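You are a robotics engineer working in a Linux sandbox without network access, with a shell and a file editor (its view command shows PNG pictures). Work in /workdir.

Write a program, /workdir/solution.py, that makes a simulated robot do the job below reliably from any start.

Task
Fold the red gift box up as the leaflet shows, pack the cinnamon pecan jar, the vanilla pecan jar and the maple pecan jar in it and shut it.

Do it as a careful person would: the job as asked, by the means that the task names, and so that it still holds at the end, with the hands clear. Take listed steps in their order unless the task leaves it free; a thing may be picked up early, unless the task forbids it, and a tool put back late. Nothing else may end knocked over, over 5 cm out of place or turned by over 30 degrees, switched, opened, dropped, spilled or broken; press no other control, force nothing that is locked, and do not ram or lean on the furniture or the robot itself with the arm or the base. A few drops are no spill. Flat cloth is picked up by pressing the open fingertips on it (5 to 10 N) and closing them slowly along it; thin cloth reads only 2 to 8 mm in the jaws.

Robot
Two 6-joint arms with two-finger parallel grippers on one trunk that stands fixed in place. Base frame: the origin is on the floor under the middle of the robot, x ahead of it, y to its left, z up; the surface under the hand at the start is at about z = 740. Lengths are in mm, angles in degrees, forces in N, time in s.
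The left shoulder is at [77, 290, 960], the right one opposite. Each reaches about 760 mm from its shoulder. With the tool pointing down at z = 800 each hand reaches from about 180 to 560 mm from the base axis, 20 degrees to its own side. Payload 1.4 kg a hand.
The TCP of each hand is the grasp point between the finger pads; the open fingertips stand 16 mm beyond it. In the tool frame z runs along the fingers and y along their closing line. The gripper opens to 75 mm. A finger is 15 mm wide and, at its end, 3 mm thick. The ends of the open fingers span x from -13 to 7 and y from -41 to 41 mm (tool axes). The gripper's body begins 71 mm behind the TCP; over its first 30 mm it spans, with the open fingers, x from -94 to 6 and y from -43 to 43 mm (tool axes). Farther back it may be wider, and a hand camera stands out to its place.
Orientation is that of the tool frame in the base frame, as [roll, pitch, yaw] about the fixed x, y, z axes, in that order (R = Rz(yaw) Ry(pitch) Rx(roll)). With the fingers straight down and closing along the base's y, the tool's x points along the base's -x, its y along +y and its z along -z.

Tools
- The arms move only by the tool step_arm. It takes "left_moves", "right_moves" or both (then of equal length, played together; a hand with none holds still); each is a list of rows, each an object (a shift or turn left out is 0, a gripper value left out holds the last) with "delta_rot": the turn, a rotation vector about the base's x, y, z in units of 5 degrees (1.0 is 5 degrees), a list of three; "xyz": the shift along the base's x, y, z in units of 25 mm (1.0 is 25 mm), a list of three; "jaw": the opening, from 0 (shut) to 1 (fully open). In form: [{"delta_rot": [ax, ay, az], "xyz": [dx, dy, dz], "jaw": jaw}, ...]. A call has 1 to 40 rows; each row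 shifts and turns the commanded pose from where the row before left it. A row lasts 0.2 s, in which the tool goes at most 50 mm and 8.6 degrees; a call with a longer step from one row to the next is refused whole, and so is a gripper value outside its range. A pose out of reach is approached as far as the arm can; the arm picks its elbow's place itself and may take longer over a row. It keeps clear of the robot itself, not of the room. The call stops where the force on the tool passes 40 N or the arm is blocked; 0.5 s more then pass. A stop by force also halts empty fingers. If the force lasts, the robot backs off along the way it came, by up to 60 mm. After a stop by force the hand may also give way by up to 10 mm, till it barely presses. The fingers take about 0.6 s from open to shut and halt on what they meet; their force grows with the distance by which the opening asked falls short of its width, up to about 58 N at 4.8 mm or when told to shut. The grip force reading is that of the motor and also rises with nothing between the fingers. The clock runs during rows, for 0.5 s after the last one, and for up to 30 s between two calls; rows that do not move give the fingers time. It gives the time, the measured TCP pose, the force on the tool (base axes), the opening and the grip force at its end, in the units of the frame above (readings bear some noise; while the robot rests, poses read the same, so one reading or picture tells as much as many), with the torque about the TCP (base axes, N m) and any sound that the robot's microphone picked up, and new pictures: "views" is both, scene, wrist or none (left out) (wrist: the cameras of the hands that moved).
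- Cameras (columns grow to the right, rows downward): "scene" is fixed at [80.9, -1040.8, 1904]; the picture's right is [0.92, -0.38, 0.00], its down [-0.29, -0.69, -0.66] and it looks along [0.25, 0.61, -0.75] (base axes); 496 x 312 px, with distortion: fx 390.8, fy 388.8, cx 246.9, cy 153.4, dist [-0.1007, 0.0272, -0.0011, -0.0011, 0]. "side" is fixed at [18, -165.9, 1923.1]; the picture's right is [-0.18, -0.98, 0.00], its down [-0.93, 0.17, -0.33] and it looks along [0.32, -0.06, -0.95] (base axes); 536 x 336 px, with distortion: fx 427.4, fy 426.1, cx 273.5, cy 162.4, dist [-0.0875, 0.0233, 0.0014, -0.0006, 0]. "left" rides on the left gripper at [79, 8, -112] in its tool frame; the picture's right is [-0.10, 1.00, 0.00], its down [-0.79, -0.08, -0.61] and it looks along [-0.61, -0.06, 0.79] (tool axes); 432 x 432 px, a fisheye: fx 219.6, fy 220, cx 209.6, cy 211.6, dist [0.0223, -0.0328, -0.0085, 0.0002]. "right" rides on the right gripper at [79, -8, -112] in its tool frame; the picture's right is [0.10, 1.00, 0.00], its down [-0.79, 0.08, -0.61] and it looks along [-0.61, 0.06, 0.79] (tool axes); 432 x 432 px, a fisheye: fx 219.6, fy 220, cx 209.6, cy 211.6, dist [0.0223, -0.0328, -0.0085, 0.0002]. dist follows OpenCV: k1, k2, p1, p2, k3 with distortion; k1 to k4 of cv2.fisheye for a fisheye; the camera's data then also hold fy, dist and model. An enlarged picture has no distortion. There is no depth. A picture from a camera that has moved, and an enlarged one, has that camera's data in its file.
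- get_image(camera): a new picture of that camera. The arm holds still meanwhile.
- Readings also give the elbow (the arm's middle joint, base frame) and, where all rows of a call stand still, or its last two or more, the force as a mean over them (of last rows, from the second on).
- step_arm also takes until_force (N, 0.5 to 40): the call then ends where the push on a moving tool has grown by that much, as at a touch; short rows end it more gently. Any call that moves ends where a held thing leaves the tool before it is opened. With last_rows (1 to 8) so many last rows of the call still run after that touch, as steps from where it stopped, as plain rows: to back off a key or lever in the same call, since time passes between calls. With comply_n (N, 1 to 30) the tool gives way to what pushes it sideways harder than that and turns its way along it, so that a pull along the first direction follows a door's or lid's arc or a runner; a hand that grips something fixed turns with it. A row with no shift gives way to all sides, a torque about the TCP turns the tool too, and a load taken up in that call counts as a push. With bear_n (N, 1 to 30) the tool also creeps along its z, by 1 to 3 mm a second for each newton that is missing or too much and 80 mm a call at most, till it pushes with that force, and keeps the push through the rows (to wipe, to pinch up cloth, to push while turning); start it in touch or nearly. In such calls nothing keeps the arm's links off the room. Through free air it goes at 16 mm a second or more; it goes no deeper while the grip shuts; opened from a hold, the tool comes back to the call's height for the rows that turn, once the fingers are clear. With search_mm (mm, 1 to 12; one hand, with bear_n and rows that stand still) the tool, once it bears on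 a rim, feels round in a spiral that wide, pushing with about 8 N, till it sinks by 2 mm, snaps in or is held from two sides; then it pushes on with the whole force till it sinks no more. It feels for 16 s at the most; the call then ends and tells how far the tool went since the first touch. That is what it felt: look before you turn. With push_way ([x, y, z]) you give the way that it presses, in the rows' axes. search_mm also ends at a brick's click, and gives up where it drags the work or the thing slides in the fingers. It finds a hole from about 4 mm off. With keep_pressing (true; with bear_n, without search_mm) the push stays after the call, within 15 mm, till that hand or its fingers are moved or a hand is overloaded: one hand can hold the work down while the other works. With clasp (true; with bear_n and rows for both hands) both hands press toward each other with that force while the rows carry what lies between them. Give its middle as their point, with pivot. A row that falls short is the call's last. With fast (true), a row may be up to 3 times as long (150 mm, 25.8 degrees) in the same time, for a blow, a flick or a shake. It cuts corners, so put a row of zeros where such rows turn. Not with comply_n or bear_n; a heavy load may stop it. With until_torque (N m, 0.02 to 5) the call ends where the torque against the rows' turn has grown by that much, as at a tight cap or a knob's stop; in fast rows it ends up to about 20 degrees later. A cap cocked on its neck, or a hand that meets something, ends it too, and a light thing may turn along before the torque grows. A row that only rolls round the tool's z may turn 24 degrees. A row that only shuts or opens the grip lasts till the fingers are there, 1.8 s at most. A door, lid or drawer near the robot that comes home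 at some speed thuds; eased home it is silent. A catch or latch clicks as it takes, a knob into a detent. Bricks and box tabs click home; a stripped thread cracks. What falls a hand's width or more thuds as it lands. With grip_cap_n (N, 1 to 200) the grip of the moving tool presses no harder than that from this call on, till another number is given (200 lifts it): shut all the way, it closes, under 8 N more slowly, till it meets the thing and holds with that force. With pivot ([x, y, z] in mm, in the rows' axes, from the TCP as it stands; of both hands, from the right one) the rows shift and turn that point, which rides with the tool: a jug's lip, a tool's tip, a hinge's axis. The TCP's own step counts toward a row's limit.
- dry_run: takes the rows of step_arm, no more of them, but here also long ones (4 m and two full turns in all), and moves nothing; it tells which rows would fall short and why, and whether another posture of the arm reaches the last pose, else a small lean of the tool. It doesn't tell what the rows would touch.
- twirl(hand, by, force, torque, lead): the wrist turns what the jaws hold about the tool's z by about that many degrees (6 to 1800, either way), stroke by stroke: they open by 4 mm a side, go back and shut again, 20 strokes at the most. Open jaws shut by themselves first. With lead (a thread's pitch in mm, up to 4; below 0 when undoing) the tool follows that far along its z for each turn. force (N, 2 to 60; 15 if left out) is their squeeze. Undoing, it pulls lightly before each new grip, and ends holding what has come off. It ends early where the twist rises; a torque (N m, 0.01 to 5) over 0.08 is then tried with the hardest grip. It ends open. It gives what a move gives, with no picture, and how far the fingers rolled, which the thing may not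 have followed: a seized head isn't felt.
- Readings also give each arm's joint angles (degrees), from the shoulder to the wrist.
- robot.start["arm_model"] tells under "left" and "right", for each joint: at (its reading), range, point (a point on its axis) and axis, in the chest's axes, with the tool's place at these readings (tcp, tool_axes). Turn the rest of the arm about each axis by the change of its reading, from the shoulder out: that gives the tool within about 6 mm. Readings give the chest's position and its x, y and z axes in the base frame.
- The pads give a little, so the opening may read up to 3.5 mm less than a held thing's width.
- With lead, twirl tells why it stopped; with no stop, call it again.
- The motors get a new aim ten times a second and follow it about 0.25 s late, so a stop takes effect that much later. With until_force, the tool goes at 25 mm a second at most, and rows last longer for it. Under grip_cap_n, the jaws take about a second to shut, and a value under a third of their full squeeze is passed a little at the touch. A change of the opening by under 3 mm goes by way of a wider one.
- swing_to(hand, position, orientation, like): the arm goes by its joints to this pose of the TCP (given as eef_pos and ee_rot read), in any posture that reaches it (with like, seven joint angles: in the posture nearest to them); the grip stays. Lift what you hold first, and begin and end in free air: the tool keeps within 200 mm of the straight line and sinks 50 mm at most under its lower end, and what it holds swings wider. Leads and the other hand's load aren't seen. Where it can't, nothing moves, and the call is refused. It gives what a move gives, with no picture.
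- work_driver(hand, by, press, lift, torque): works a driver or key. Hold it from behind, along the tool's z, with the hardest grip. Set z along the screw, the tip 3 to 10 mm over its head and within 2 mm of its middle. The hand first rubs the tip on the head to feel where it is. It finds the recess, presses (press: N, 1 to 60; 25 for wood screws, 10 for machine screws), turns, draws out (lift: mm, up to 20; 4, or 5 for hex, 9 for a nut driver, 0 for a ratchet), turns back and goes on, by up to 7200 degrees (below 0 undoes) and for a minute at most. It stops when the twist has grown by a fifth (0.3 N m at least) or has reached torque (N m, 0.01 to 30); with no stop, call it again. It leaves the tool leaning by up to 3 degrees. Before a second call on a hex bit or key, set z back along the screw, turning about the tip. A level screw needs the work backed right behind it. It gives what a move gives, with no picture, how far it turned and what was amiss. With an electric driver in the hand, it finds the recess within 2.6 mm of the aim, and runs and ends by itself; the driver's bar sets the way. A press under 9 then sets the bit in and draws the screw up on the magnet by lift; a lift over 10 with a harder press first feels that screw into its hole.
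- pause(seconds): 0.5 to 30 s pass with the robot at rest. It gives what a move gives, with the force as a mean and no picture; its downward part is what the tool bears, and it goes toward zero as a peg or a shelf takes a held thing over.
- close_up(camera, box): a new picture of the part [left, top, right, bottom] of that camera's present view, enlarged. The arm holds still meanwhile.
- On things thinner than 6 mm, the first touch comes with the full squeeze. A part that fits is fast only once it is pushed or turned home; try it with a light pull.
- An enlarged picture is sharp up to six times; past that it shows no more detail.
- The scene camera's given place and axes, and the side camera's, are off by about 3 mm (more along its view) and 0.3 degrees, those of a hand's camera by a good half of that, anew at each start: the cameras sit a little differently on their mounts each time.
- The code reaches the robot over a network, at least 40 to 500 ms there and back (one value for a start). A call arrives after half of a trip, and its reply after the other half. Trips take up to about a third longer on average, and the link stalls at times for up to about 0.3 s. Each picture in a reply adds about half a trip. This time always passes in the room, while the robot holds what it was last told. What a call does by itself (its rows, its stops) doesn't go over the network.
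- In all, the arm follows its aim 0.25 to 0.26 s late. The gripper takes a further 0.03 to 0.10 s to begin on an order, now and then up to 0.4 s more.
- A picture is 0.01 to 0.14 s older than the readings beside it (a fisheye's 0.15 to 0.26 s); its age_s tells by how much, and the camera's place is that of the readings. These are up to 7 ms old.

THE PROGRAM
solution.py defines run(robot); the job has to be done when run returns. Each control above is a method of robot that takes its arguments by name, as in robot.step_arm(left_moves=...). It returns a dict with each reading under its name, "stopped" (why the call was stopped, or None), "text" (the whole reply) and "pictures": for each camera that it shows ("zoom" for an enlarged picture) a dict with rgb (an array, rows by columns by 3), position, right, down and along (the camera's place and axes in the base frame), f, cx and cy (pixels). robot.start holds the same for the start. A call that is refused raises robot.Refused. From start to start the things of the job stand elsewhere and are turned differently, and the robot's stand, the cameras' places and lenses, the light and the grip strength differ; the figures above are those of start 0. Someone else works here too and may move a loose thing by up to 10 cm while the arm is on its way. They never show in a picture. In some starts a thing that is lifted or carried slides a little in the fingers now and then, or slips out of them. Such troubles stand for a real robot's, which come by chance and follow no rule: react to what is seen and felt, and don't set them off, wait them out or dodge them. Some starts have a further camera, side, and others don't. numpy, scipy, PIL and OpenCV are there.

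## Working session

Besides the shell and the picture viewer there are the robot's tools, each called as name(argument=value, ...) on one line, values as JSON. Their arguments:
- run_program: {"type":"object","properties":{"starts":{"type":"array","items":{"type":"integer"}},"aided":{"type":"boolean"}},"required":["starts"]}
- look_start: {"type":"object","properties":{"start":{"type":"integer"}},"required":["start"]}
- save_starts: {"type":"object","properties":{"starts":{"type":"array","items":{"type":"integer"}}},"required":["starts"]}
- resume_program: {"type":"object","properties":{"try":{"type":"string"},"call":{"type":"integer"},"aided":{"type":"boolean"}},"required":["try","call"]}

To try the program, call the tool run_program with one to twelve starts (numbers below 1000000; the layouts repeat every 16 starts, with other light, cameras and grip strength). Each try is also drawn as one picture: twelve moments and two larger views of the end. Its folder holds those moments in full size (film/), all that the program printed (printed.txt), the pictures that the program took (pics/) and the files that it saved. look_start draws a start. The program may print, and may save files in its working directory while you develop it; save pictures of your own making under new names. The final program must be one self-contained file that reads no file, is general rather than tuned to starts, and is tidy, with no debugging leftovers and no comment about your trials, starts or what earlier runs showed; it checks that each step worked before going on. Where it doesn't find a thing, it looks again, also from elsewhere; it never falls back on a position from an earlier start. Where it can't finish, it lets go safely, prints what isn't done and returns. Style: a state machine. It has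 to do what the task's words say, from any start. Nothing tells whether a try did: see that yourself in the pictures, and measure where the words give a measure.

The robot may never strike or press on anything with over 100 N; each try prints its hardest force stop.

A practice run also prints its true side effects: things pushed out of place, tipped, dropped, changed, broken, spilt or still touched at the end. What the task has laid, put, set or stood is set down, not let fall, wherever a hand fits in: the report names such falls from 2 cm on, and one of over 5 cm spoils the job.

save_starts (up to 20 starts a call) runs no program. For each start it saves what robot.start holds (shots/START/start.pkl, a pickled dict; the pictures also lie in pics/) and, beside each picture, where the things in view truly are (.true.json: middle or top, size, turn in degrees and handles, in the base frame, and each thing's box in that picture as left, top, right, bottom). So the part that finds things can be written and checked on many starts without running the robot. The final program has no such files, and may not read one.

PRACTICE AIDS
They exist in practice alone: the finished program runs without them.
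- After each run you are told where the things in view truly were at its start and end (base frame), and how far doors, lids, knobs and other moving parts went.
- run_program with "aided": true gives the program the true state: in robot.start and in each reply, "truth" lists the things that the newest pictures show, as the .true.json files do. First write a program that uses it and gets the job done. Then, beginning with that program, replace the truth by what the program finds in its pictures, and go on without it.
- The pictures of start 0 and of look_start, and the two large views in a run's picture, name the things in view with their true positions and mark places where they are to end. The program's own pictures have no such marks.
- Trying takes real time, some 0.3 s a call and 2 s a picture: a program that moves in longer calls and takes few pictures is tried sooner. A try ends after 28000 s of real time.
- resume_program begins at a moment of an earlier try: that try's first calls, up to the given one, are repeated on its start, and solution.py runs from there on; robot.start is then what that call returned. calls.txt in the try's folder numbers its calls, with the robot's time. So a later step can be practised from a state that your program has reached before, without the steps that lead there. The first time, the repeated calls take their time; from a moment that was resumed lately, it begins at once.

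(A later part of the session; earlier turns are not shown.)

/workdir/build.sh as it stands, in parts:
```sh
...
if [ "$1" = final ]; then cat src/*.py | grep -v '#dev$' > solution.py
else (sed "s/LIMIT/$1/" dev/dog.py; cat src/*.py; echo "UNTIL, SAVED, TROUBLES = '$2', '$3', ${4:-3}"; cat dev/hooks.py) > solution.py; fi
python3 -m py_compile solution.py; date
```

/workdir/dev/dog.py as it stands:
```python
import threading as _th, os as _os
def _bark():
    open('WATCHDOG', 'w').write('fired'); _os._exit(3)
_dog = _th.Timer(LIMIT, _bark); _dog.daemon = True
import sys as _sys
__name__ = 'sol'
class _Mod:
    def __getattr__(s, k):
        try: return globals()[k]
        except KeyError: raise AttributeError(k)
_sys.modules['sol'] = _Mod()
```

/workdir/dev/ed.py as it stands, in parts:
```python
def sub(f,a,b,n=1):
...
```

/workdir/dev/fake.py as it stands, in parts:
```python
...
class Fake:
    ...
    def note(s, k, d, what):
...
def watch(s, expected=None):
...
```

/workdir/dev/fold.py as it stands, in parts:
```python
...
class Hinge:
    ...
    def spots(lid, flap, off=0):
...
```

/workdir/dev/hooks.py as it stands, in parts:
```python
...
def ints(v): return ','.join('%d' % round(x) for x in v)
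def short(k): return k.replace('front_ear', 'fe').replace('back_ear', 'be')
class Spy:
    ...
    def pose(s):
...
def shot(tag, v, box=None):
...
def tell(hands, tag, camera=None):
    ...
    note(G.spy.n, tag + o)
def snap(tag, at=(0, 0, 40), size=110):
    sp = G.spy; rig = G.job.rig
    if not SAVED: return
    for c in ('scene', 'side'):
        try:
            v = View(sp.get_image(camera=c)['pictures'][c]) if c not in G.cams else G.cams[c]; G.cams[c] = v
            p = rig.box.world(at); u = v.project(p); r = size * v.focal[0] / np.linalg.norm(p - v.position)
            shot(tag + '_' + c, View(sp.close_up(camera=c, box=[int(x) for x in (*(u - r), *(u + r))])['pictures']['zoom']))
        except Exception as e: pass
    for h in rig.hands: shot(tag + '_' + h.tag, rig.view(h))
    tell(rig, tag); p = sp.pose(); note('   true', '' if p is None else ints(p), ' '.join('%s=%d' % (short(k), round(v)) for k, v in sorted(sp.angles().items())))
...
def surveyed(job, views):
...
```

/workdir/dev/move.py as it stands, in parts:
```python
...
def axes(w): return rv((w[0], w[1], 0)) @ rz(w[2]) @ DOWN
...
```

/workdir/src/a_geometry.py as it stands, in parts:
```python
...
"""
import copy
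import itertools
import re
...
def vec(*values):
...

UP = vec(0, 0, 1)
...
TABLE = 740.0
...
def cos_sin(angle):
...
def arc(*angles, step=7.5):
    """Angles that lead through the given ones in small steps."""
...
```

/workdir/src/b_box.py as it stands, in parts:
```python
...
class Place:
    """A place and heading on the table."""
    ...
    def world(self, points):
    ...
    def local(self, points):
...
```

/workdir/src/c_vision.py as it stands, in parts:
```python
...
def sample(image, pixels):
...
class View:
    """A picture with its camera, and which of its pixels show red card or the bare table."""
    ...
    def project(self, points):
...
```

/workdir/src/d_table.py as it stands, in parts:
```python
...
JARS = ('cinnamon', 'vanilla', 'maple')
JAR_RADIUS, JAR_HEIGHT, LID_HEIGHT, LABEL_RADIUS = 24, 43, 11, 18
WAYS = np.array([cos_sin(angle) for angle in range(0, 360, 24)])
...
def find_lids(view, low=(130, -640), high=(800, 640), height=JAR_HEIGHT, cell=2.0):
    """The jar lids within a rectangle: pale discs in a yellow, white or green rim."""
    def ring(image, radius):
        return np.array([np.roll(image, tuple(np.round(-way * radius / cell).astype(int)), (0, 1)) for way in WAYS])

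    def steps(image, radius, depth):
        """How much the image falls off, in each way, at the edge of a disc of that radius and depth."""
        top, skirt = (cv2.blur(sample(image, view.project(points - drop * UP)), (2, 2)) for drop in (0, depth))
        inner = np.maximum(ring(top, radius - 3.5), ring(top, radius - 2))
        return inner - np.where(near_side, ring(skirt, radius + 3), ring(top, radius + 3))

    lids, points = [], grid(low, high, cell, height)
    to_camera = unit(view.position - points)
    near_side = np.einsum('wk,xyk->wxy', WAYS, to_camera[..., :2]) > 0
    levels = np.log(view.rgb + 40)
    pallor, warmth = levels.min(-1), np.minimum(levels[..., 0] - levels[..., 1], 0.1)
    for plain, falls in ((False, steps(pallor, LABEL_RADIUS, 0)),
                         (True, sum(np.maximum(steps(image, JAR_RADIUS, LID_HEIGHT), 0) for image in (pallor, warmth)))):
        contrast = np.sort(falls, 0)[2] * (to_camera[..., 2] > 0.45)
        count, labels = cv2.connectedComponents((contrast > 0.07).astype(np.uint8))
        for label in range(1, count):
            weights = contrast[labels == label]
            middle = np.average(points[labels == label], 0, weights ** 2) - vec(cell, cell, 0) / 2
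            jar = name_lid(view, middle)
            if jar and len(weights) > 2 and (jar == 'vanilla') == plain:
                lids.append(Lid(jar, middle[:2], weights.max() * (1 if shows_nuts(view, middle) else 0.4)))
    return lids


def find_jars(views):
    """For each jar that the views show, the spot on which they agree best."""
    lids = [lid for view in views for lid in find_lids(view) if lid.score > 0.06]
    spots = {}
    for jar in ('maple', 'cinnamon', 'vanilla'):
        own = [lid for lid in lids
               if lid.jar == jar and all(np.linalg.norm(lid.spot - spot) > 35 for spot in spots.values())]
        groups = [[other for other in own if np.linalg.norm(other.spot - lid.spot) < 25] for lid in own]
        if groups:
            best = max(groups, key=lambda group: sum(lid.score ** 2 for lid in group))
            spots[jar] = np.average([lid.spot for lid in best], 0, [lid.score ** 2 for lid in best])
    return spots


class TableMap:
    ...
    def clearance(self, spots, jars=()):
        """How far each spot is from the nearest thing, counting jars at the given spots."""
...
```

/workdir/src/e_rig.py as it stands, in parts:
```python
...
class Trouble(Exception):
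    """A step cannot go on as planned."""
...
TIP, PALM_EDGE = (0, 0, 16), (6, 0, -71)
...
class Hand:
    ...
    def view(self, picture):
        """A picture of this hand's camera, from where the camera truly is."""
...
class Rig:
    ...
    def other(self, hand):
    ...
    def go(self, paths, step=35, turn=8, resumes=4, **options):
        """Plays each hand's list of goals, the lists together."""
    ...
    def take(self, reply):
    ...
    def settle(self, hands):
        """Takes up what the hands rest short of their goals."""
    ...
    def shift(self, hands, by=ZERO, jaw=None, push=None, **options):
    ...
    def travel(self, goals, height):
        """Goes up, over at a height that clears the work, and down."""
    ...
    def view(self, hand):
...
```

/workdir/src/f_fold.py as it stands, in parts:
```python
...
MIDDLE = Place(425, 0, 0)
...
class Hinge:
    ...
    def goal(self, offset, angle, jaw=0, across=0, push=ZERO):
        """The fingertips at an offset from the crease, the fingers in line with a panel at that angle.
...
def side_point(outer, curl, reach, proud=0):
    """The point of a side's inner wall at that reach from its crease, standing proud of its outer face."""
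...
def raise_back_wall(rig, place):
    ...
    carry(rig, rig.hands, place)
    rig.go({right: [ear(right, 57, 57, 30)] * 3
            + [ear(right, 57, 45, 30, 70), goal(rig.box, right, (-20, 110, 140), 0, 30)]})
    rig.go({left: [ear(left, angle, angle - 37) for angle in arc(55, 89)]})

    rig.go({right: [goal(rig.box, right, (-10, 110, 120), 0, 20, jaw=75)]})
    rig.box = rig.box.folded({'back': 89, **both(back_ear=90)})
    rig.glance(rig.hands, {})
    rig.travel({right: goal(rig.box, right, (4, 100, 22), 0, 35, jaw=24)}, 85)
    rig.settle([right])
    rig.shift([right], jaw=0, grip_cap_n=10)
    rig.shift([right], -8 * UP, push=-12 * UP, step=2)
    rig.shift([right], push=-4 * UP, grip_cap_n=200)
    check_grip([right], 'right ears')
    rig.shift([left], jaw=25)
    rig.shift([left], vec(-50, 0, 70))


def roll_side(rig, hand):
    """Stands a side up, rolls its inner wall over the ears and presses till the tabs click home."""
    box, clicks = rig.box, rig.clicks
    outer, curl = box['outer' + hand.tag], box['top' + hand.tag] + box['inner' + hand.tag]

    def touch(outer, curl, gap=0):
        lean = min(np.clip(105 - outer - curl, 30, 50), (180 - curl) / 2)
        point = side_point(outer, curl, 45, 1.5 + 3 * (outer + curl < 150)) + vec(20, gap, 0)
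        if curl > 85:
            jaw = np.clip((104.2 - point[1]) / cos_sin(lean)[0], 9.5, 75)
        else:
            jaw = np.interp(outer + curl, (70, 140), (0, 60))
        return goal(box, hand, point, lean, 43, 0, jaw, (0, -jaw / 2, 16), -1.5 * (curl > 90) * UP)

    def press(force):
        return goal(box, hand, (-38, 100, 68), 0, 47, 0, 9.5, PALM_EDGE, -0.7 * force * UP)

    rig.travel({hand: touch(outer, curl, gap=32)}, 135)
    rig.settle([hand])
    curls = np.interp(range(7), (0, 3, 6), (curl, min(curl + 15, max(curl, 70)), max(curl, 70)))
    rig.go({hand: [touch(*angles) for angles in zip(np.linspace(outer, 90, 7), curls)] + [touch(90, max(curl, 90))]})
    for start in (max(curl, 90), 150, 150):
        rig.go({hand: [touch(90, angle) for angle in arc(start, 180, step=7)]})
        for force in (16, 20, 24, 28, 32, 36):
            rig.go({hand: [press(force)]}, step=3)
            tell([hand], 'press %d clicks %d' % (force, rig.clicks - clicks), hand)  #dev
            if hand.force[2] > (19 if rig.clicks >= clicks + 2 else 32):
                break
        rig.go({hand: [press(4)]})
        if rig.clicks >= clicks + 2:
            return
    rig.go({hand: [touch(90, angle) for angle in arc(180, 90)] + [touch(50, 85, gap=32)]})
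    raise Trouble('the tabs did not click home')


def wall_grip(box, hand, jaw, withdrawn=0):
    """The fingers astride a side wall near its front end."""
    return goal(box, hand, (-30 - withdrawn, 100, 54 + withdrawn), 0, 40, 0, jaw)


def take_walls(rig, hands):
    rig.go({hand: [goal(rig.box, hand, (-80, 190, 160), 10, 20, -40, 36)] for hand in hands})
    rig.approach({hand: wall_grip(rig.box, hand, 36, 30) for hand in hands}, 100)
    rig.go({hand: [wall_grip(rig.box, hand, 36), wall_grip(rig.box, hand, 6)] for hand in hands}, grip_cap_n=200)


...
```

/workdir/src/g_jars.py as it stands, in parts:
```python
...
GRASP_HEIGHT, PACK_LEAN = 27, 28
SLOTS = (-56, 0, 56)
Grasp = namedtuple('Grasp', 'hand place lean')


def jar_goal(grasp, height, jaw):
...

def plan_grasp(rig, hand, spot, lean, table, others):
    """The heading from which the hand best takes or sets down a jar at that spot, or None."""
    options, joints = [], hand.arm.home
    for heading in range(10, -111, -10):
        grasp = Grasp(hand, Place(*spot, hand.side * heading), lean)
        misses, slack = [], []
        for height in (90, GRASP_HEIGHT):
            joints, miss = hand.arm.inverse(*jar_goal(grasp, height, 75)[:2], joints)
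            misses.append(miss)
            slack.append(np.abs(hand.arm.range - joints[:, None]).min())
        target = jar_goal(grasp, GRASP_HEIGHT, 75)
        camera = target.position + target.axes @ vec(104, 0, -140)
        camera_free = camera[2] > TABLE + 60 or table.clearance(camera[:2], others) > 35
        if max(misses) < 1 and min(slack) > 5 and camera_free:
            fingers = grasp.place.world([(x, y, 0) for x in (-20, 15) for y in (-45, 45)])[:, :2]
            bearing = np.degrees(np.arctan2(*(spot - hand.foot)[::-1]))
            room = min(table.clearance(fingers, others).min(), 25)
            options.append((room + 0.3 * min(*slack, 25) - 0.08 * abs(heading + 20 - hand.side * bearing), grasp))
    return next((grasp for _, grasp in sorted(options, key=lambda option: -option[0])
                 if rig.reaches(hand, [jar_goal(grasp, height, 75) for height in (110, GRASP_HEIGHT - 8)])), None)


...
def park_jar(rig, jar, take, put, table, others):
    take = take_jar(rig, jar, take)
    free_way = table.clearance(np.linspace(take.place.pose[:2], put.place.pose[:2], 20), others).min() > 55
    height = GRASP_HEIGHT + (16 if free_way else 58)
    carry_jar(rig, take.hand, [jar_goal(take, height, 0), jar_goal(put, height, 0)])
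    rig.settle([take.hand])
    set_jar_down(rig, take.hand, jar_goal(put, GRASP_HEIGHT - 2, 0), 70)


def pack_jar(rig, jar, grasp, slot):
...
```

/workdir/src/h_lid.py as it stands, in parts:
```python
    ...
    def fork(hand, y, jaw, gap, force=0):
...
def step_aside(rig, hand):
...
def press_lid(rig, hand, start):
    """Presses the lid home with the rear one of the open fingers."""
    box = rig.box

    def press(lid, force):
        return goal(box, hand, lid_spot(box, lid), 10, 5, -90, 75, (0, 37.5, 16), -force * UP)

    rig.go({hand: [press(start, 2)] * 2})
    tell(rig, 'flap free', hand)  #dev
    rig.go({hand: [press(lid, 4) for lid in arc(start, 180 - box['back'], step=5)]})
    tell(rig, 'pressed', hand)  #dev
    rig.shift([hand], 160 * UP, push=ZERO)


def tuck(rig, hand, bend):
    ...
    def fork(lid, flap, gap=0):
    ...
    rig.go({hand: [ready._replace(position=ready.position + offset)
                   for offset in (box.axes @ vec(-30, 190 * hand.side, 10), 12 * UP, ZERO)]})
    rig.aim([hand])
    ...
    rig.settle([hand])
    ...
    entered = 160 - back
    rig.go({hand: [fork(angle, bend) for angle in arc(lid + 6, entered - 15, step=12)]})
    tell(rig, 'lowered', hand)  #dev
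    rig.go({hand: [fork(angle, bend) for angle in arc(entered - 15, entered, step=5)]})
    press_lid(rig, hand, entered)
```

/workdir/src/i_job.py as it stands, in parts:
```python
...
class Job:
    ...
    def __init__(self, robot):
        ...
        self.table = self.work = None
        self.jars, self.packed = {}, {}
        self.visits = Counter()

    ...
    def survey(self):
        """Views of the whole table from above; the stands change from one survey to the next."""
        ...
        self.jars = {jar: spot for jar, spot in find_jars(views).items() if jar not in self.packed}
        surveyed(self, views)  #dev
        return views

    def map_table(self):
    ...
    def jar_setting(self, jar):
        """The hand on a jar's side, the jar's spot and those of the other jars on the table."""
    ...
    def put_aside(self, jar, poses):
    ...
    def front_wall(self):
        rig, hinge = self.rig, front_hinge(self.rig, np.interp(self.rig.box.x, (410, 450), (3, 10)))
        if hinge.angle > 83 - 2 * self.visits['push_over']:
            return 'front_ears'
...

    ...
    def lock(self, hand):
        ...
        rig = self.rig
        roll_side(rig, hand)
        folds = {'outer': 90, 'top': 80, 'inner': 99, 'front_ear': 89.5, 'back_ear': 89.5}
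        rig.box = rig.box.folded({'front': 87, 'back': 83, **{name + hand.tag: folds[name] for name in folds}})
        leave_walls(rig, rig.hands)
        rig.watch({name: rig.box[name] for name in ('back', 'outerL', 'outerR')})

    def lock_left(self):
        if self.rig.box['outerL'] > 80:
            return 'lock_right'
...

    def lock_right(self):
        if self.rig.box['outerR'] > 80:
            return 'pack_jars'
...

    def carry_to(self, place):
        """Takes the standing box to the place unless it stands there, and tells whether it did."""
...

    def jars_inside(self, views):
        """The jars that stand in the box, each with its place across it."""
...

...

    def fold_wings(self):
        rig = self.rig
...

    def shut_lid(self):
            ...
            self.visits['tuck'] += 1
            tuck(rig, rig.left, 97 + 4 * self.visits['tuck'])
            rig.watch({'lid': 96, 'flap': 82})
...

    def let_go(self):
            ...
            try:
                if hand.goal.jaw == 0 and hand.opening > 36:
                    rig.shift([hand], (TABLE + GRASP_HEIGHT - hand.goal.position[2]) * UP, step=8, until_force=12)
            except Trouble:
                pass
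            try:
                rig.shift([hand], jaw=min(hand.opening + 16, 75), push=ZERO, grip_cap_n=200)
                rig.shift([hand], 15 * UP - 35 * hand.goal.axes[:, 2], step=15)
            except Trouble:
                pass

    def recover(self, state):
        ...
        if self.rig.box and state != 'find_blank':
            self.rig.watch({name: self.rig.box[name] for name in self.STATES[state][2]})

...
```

View /workdir/tmp/a.png

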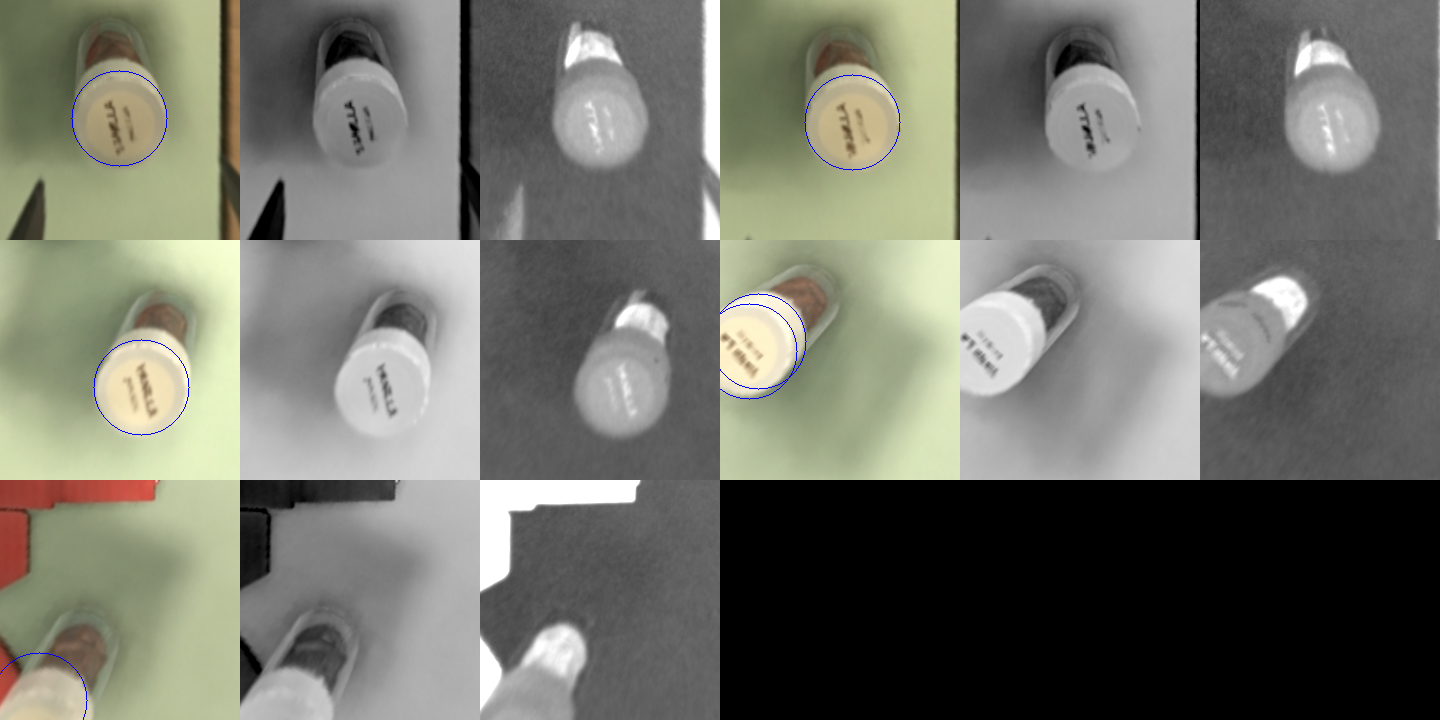

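```bash
cd /workdir; cat > tmp/e.py <<'E'
import sys,re; sys.path.insert(0,'dev')
from ed import sub
sub('d', '''np.minimum(levels[..., 0] - levels[..., 1], 0.1)
    for plain, falls in ((False, steps(pallor, LABEL_RADIUS, 0)),
                         (True, sum(np.maximum(steps(image, JAR_RADIUS, LID_HEIGHT), 0) for image in (pallor, warmth)))):
''', '''2.2 * np.minimum(levels[..., 0] - levels[..., 1], 0.1)
    rim_steps = sum(np.maximum(steps(image, JAR_RADIUS, LID_HEIGHT), 0) for image in (pallor, warmth))
    for plain, falls in ((False, steps(pallor, LABEL_RADIUS, 0)), (True, rim_steps)):
''')
sub('d', '''def find_jars(views):''', '''def covers_card(views, middle):
    """Whether, in one of the views, something the size of a lid hides the card at that point."""
    disc = np.concatenate([middle + radius * np.c_[WAYS, np.zeros(len(WAYS))] for radius in (6, 13)])
    return min(sample(view.card.astype('f4'), view.project(disc)[None]).mean() for view in views) < 0.35


def find_jars(views):''')
# jars
sub('g', '''def plan_grasp(''', '''def camera_clear(target, table, others):
    """Whether the hand's camera keeps off the robot's beam and the things on the table."""
    corners = target.position + CAMERA_CORNERS @ target.axes.T
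    beyond_beam = np.maximum(np.abs(corners) - BEAM_CORNER, 0)
    low = corners[corners[:, 2] < TABLE + 55, :2]
    return np.linalg.norm(beyond_beam, axis=1).min() > 22 and (table.clearance(low, others) > 15).all()


def plan_grasp(''')
sub('g', '''SLOTS = (-56, 0, 56)
''', '''SLOTS = (-56, 0, 56)
BEAM_CORNER = vec(155, 430, 836)
CAMERA_CORNERS = np.array(list(itertools.product((70, 104), (-22, 22), (-140, -106))))
''')
sub('g', '''        target = jar_goal(grasp, GRASP_HEIGHT, 75)
        camera = target.position + target.axes @ vec(104, 0, -140)
        camera_free = camera[2] > TABLE + 60 or table.clearance(camera[:2], others) > 35
        if max(misses) < 1 and min(slack) > 5 and camera_free:''', '''        if max(misses) < 1 and min(slack) > 5 and camera_clear(jar_goal(grasp, GRASP_HEIGHT, 75), table, others):''')
sub('g', '''    height = GRASP_HEIGHT + (16 if free_way else 58)
''', '''    way = [take._replace(place=Place(*pose)) for pose in np.linspace(take.place.pose, put.place.pose, 12)]
    height = next((height for height in range(GRASP_HEIGHT + (16 if free_way else 58), 130, 10)
                   if all(camera_clear(jar_goal(grasp, height, 0), table, others) for grasp in way)), 130)
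''')
# lock
s=open('src/f_fold.py').read(); a=s.index('def roll_side'); b=s.index('def take_walls')
s=s[:a]+'''def roll_side(rig, hand):
    """Stands a side up, rolls its inner wall over the ears and presses till the tabs click home."""
    box, clicks = rig.box, rig.clicks
    outer, curl = box['outer' + hand.tag], box['top' + hand.tag] + box['inner' + hand.tag]

    def touch(outer, curl, gap=0):
        lean = min(np.clip(105 - outer - curl, 30, 50), np.interp(curl, (82, 162), (50, 0)))
        reach = np.interp(curl, (100, 140, 180), (45, 52, 44))
        point = side_point(outer, curl, reach, 1.5 + 3 * (outer + curl < 150)) + vec(20, gap, 0)
        if curl > 85:
            jaw = np.clip((104.2 - point[1]) / cos_sin(lean)[0], 9.5, 75)
        else:
            jaw = np.interp(outer + curl, (70, 140), (0, 60))
        return goal(box, hand, point, lean, 43, 0, jaw, (0, -jaw / 2, 16), -1.5 * (90 < curl < 150) * UP)

    def press(force):
        return goal(box, hand, (-36, 100, 72), 0, 46, 0, 9.5, PALM_EDGE, -0.7 * force * UP)

    def press_home():
        for force in range(8, 41, 6):
            rig.go({hand: [press(force)]}, step=2)
            probe(hand, 'press %d clicks %d' % (force, rig.clicks - clicks))  #dev
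            if rig.clicks >= clicks + 2 or hand.force[2] > 28:
                break
        rig.go({hand: [press(0)]})

    rig.travel({hand: touch(outer, curl, gap=32)}, 135)
    rig.settle([hand])
    curls = np.interp(range(7), (0, 3, 6), (curl, min(curl + 15, max(curl, 70)), max(curl, 70)))
    rig.go({hand: [touch(*angles) for angles in zip(np.linspace(outer, 90, 7), curls)] + [touch(90, max(curl, 90))]})
    probe(hand, 'stood')  #dev
    for start in (max(curl, 90), 140, 140, 140):
        rig.go({hand: [touch(90, angle) for angle in arc(start, 180, step=7)]})
        probe(hand, 'rolled')  #dev
        if hand.opening < 14:
            with contextlib.suppress(Trouble):
                press_home()
        if rig.clicks >= clicks + 2:
            return
    rig.go({hand: [touch(90, angle) for angle in arc(180, 90)] + [touch(50, 85, gap=32)]})
    raise Trouble('the tabs did not click home')


def wall_grip(box, hand, jaw, withdrawn=0):
    """The fingers astride a side wall near its front end."""
    return goal(box, hand, (-22 - withdrawn / 3, 100, 54 + withdrawn), 0, 47, 0, jaw)


'''+s[b:]
open('src/f_fold.py','w').write(s)
sub('a','import copy\n','import contextlib\nimport copy\n')
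sub('f','(4, 100, 22), 0, 35, jaw=24','(1, 100, 22), 0, 30, jaw=24')
# lid
sub('h','''    rig.go({hand: [fork(angle, bend) for angle in arc(lid + 6, entered - 15, step=12)]})
''','''    stops = np.linspace(lid + 6, entered - 15, 4)
    for angles in zip(stops, stops[1:]):
        rig.go({hand: [fork(angle, bend) for angle in arc(*angles)]})
        rig.settle([hand])
        tell([hand], 'lowering', hand)  #dev
''')
sub('h',"    tell(rig, 'lowered', hand)  #dev\n","")
sub('h','''arc(start, 180 - box['back'], step=5)]})''','''arc(start, 180 - box['back'], step=5)]})
    rig.go({hand: [hand.goal] * 15})''')
for t in ('flap free','pressed','forked'): sub('h',"tell(rig, '%s'"%t,"tell([hand], '%s'"%t)
# job
sub('i',"83 - 2 * self.visits['push_over']","min(85, 91 - 2 * self.visits['push_over'])")
sub('i',"97 + 4 * self.visits['tuck']","95 + 4 * self.visits['tuck']")
sub('i',"self.jars, self.packed = {}, {}","self.jars, self.packed, self.locked = {}, {}, []")
sub('i',"""        roll_side(rig, hand)
""","""        roll_side(rig, hand)
        self.locked.append(hand)
""")
sub('i',"'top': 80, 'inner': 99","'top': 85, 'inner': 94")
sub('i',"rig.watch({name: rig.box[name] for name in ('back', 'outerL', 'outerR')})","rig.watch({name: rig.box[name] for name in ('back', 'front')})")
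sub('i',"self.rig.box['outerL'] > 80","self.rig.left in self.locked")
sub('i',"self.rig.box['outerR'] > 80","self.rig.right in self.locked")
sub('i',"""            self.rig.watch({name: self.rig.box[name] for name in self.STATES[state][2]})""","""            fixed = [name + hand.tag for name in ('outer', 'inner') for hand in self.locked]
            self.rig.watch({name: self.rig.box[name] for name in self.STATES[state][2] if name not in fixed})""")
s=open('src/i_job.py').read(); a=s.index('    def jars_inside'); b=s.index('    def fold_wings')
s=s[:a]+'''    def note_packed(self, spots):
        """Counts as packed those of the jars at these spots that stand in the box."""
        for jar, spot in list(spots.items()):
            x, y, _ = self.rig.box.local((*spot, TABLE))
            if self.locked and abs(x) < 45 and abs(y) < 85:
                self.packed[jar] = y
                self.jars.pop(jar, None)
        note('packed', self.packed)  #dev

    def look_inside(self):
        views, box = self.rig.watch(), self.rig.box
        lids = [lid for view in views
                for lid in find_lids(view, box.pose[:2] - 130, box.pose[:2] + 130, JAR_HEIGHT + 3, 1.5)]
        self.note_packed({lid.jar: lid.spot for lid in sorted(lids, key=lambda lid: lid.score)})
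        return views

    def pack_jars(self):
        rig = self.rig
        jar = next((jar for jar in JARS if jar not in self.packed), None)
        if not jar:
            return 'fold_wings'
        if jar not in self.jars:
            self.survey()
            self.look_inside()
        elif not self.carry_to(MIDDLE):
            hand, spot, others = self.jar_setting(jar)
            grasp = plan_grasp(rig, hand, spot, PACK_LEAN, self.table, others)
            step_aside(rig, rig.other(hand))
            if not grasp:
                self.put_aside(jar, [rig.box.pose])
                return 'pack_jars'
            slot = max(SLOTS[::hand.side], key=lambda slot: min([35] + [abs(slot - y) for y in self.packed.values()]))
            del self.jars[jar]
            pack_jar(rig, jar, grasp, slot)
            if covers_card(self.look_inside(), rig.box.world((0, slot, JAR_HEIGHT + 3))):
                self.packed.setdefault(jar, slot)
        return 'pack_jars'

'''+s[b:]
open('src/i_job.py','w').write(s)
sub('i',"""        surveyed(self, views)  #dev
""","""        surveyed(self, views)  #dev
        self.note_packed(self.jars)
""")
sub('i','''            try:
                if hand.goal.jaw == 0 and hand.opening > 36:
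                    rig.shift([hand], (TABLE + GRASP_HEIGHT - hand.goal.position[2]) * UP, step=8, until_force=12)
            except Trouble:
                pass
            try:
''','''            with contextlib.suppress(Trouble):
                if hand.goal.jaw == 0 and hand.opening > 36:
                    rig.shift([hand], (TABLE + GRASP_HEIGHT - hand.goal.position[2]) * UP, step=8, until_force=12)
            with contextlib.suppress(Trouble):
''')
sub('i',''', step=15)
            except Trouble:
                pass
''',''', step=15)
''')
s=open('dev/hooks.py').read()
s=s.replace("def snap(",'''def probe(hand, tag):
    sp = G.spy; rig = G.job.rig
    for c in ('scene', 'side'):
        if c not in sp.start['pictures']: continue
        v = View(sp.start['pictures'][c]); p = rig.box.world((0, 50 * hand.side, 40)); u = v.project(p); r = 120 * v.focal[0] / np.linalg.norm(p - v.position)
        try: shot(tag + '_' + c, View(sp.close_up(camera=c, box=[int(x) for x in (*(u - r), *(u + r))])['pictures']['zoom']))
        except Exception as e: note(repr(e))
    shot(tag, rig.view(hand)); rig.view(rig.other(hand)); A = sp.angles(); p = sp.pose()
    tell([hand], tag + ' ' + ' '.join('%s=%d' % (short(k), round(A[k])) for k in ('front', 'back', *(n + hand.tag for n in ('outer', 'top', 'inner'))) if k in A) + ('' if p is None else ' @' + ints(p)))
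def snap(''')
open('dev/hooks.py','w').write(s)
E
python3 tmp/e.py; python3 dev/t_jar.py '074*' | cut -c1-220; python3 dev/t_map.py '074*' '073_start12' '073_start2'; cd dev; python3 fake.py flap,tuck 388,404,421 18 -7,0; python3 fake.py lock,lockr 350 0,-80 0;  python3 fake.py lockr 425 0 0
```

```text
0  c 3/0.87 [-3 3] v 2/0.40 [-4 1] m 1/0.28 [-1 -5] | c60; c56; c59; c56; v23; v30; v17; v29; v17; v28; v17; v24; v17; v27; v17;
1  c 2/0.41 [-4 8] v 3/1.06 [-3 5] m 2/0.96 [1 1] | c51; c51; v57; v56;
10  c 3/1.38 [0 2] v 2/0.78 [1 2] m 3/1.29 [2 -3] | c62; c60; v49; v49; m75; m73;
13  c 3/1.63 [-3 4] v 2/0.59 FP1/0.11 [-3 3] m 1/0.29 [-1 -2] | c64; c58;
15  c 4/1.78 [0 5] v 3/1.11 FP2/0.10 [-1 5] m 2/0.99 [1 -2] | c67; c59; v61; v56; c60; c57; v54; v56; m70; m67;
3  c 3/1.00 [-6 5] v 1/0.24 [-3 5] m 3/1.91 [3 1] | v47; v42; m71; m68; c59; c56; v26; v24; m69; m61; m65; m61; m31; m28;
4  c 3/1.35 [-1 1] v 2/0.94 [-1 1] m 2/0.88 [-1 0] | c69; c65; v14; v53; v49; c64; c59; v41; v43; m72; m66;
5  c 3/1.52 [1 2] v 2/0.46 FP2/0.12 [2 3] m 3/0.88 [-1 -6] | m75; m70; m74; m66; m74; m66; m75; m67; m63; m63;
6  c 3/1.06 [-3 4] v 3/1.19 FP1/0.06 [-2 3] m 2/0.84 [1 -5] |
7  c 4/1.43 [-4 3] v 3/0.87 [-6 4] m 3/1.09 [-1 -1] | m72; m74; c67; c61; v21; v61; v3,v57; m73; m66;
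8  c 3/1.75 FP1/0.15 [-3 5] v 2/0.71 [-3 7] m 2/1.01 [0 -1] | c61; c57; v59; v55;
9  c 4/1.70 [-3 4] v 3/0.99 FP2/0.08 [-4 7] m 2/0.86 [-3 -8] | v51; v3,v8,v46; m73; m66; c40; c64; c62; v42; v36; m75; m69;
073_start12 [400.  25.   0.] 136.0 
073_start2 [435.   0.   0.] 292.0  c [560. 191.]->[520. 380.]
074_start0 [400.   0.   0.] 128.0  c [577. 124.]->[580. 240.]
074_start1 [400. -80.   0.] 196.0  c [675.  57.]->[580. 260.] v [484. 183.]->[460. 280.]
074_start10 [400.   0.   0.] 152.0 
074_start13 [400.   0.   0.] 144.0  c [434. 300.]->[500. 300.]
074_start15 [400. -80.   0.] 200.0  c [389. 227.]->[420. 300.] v [541. 177.]->[540. 240.]
074_start3 [400. -80.   0.] 188.0  v [424. 208.]->[400. 300.] m [ 468. -356.]->[ 300. -460.]
074_start4 [400.  85.   0.] 136.0  c [406. 405.]->[400. 460.] v [389. 298.]->[500. 360.]
074_start5 [400.   0.   0.] 148.0  m [ 290. -208.]->[ 280. -460.]
074_start6 [400. -80.   0.] 188.0 
074_start7 [ 400. -125.    0.] 244.0  m [ 344. -403.]->[ 340. -500.]
074_start8 [400. -30.   0.] 188.0  c [438. 296.]->[440. 340.] v [506. 161.]->[520. 240.]
074_start9 [400.   0.   0.] 244.0  v [600. 218.]->[580. 340.] m [ 358. -287.]->[ 360. -380.]
flap yaw -7 x 388 18: beam=12(rcamera@8) hands=19(lhand/arm@7)
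flap yaw -7 x 404 18: hands=20(lhand/arm@7)
flap yaw -7 x 421 18: hands=21(lhand/arm@7)
flap yaw 0 x 388 18: hands=24(lhand/arm@7)
flap yaw 0 x 404 18: hands=25(lhand/arm@7)
flap yaw 0 x 421 18: hands=26(lhand/arm@7)
tuck yaw -7 x 388 18: ok
tuck yaw -7 x 404 18: ok
tuck yaw -7 x 421 18: miss=-6(L@1) joint=4(l3@2)
tuck yaw 0 x 388 18: ok
tuck yaw 0 x 404 18: ok
tuck yaw 0 x 421 18: ok
lock yaw 0 x 350 0: ok | -80: ok
lockr yaw 0 x 350 0: beam=0(lcamera@3) | -80: beam=0(lcamera@3)
lockr yaw 0 x 425 0: ok
```

```bash
cd /workdir && ./build.sh 3300 "" "" 5 && wc -l solution.py src/*.py && cat build.sh && cat sum.sh
```

```text
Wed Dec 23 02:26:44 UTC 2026
  1954 solution.py
   108 src/a_geometry.py
   158 src/b_box.py
   206 src/c_vision.py
   127 src/d_table.py
   292 src/e_rig.py
   333 src/f_fold.py
   137 src/g_jars.py
   136 src/h_lid.py
   341 src/i_job.py
  3792 total
#!/bin/bash
# build.sh final | build.sh SECONDS [UNTIL state] [SAVED run/sNNN] [max troubles]
cd /workdir
if [ "$1" = final ]; then cat src/*.py | grep -v '#dev$' > solution.py
else (sed "s/LIMIT/$1/" dev/dog.py; cat src/*.py; echo "UNTIL, SAVED, TROUBLES = '$2', '$3', ${4:-3}"; cat dev/hooks.py) > solution.py; fi
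python3 -m py_compile solution.py; date
#!/bin/bash
cd /workdir; date; n=${1:-$(ls runs | tail -1 | cut -c1-3)}
for d in $(ls -d runs/${n}_start* | sort -V); do echo "== $d: $(grep '^# [0-9]' $d/log.txt | awk '{print $3}' | uniq -c | awk '{printf "%s*%s ", $2, $1}' | sed 's/\*1 / /g; s/find_blank map_table //') $(grep '^# END' $d/log.txt)"; grep -A1 -E '!!|Error' $d/log.txt | grep -v '^--' | cut -c1-130 | sed 's/ (the readings.*//' | paste - - | sed 's/ t=.*//'; done
```

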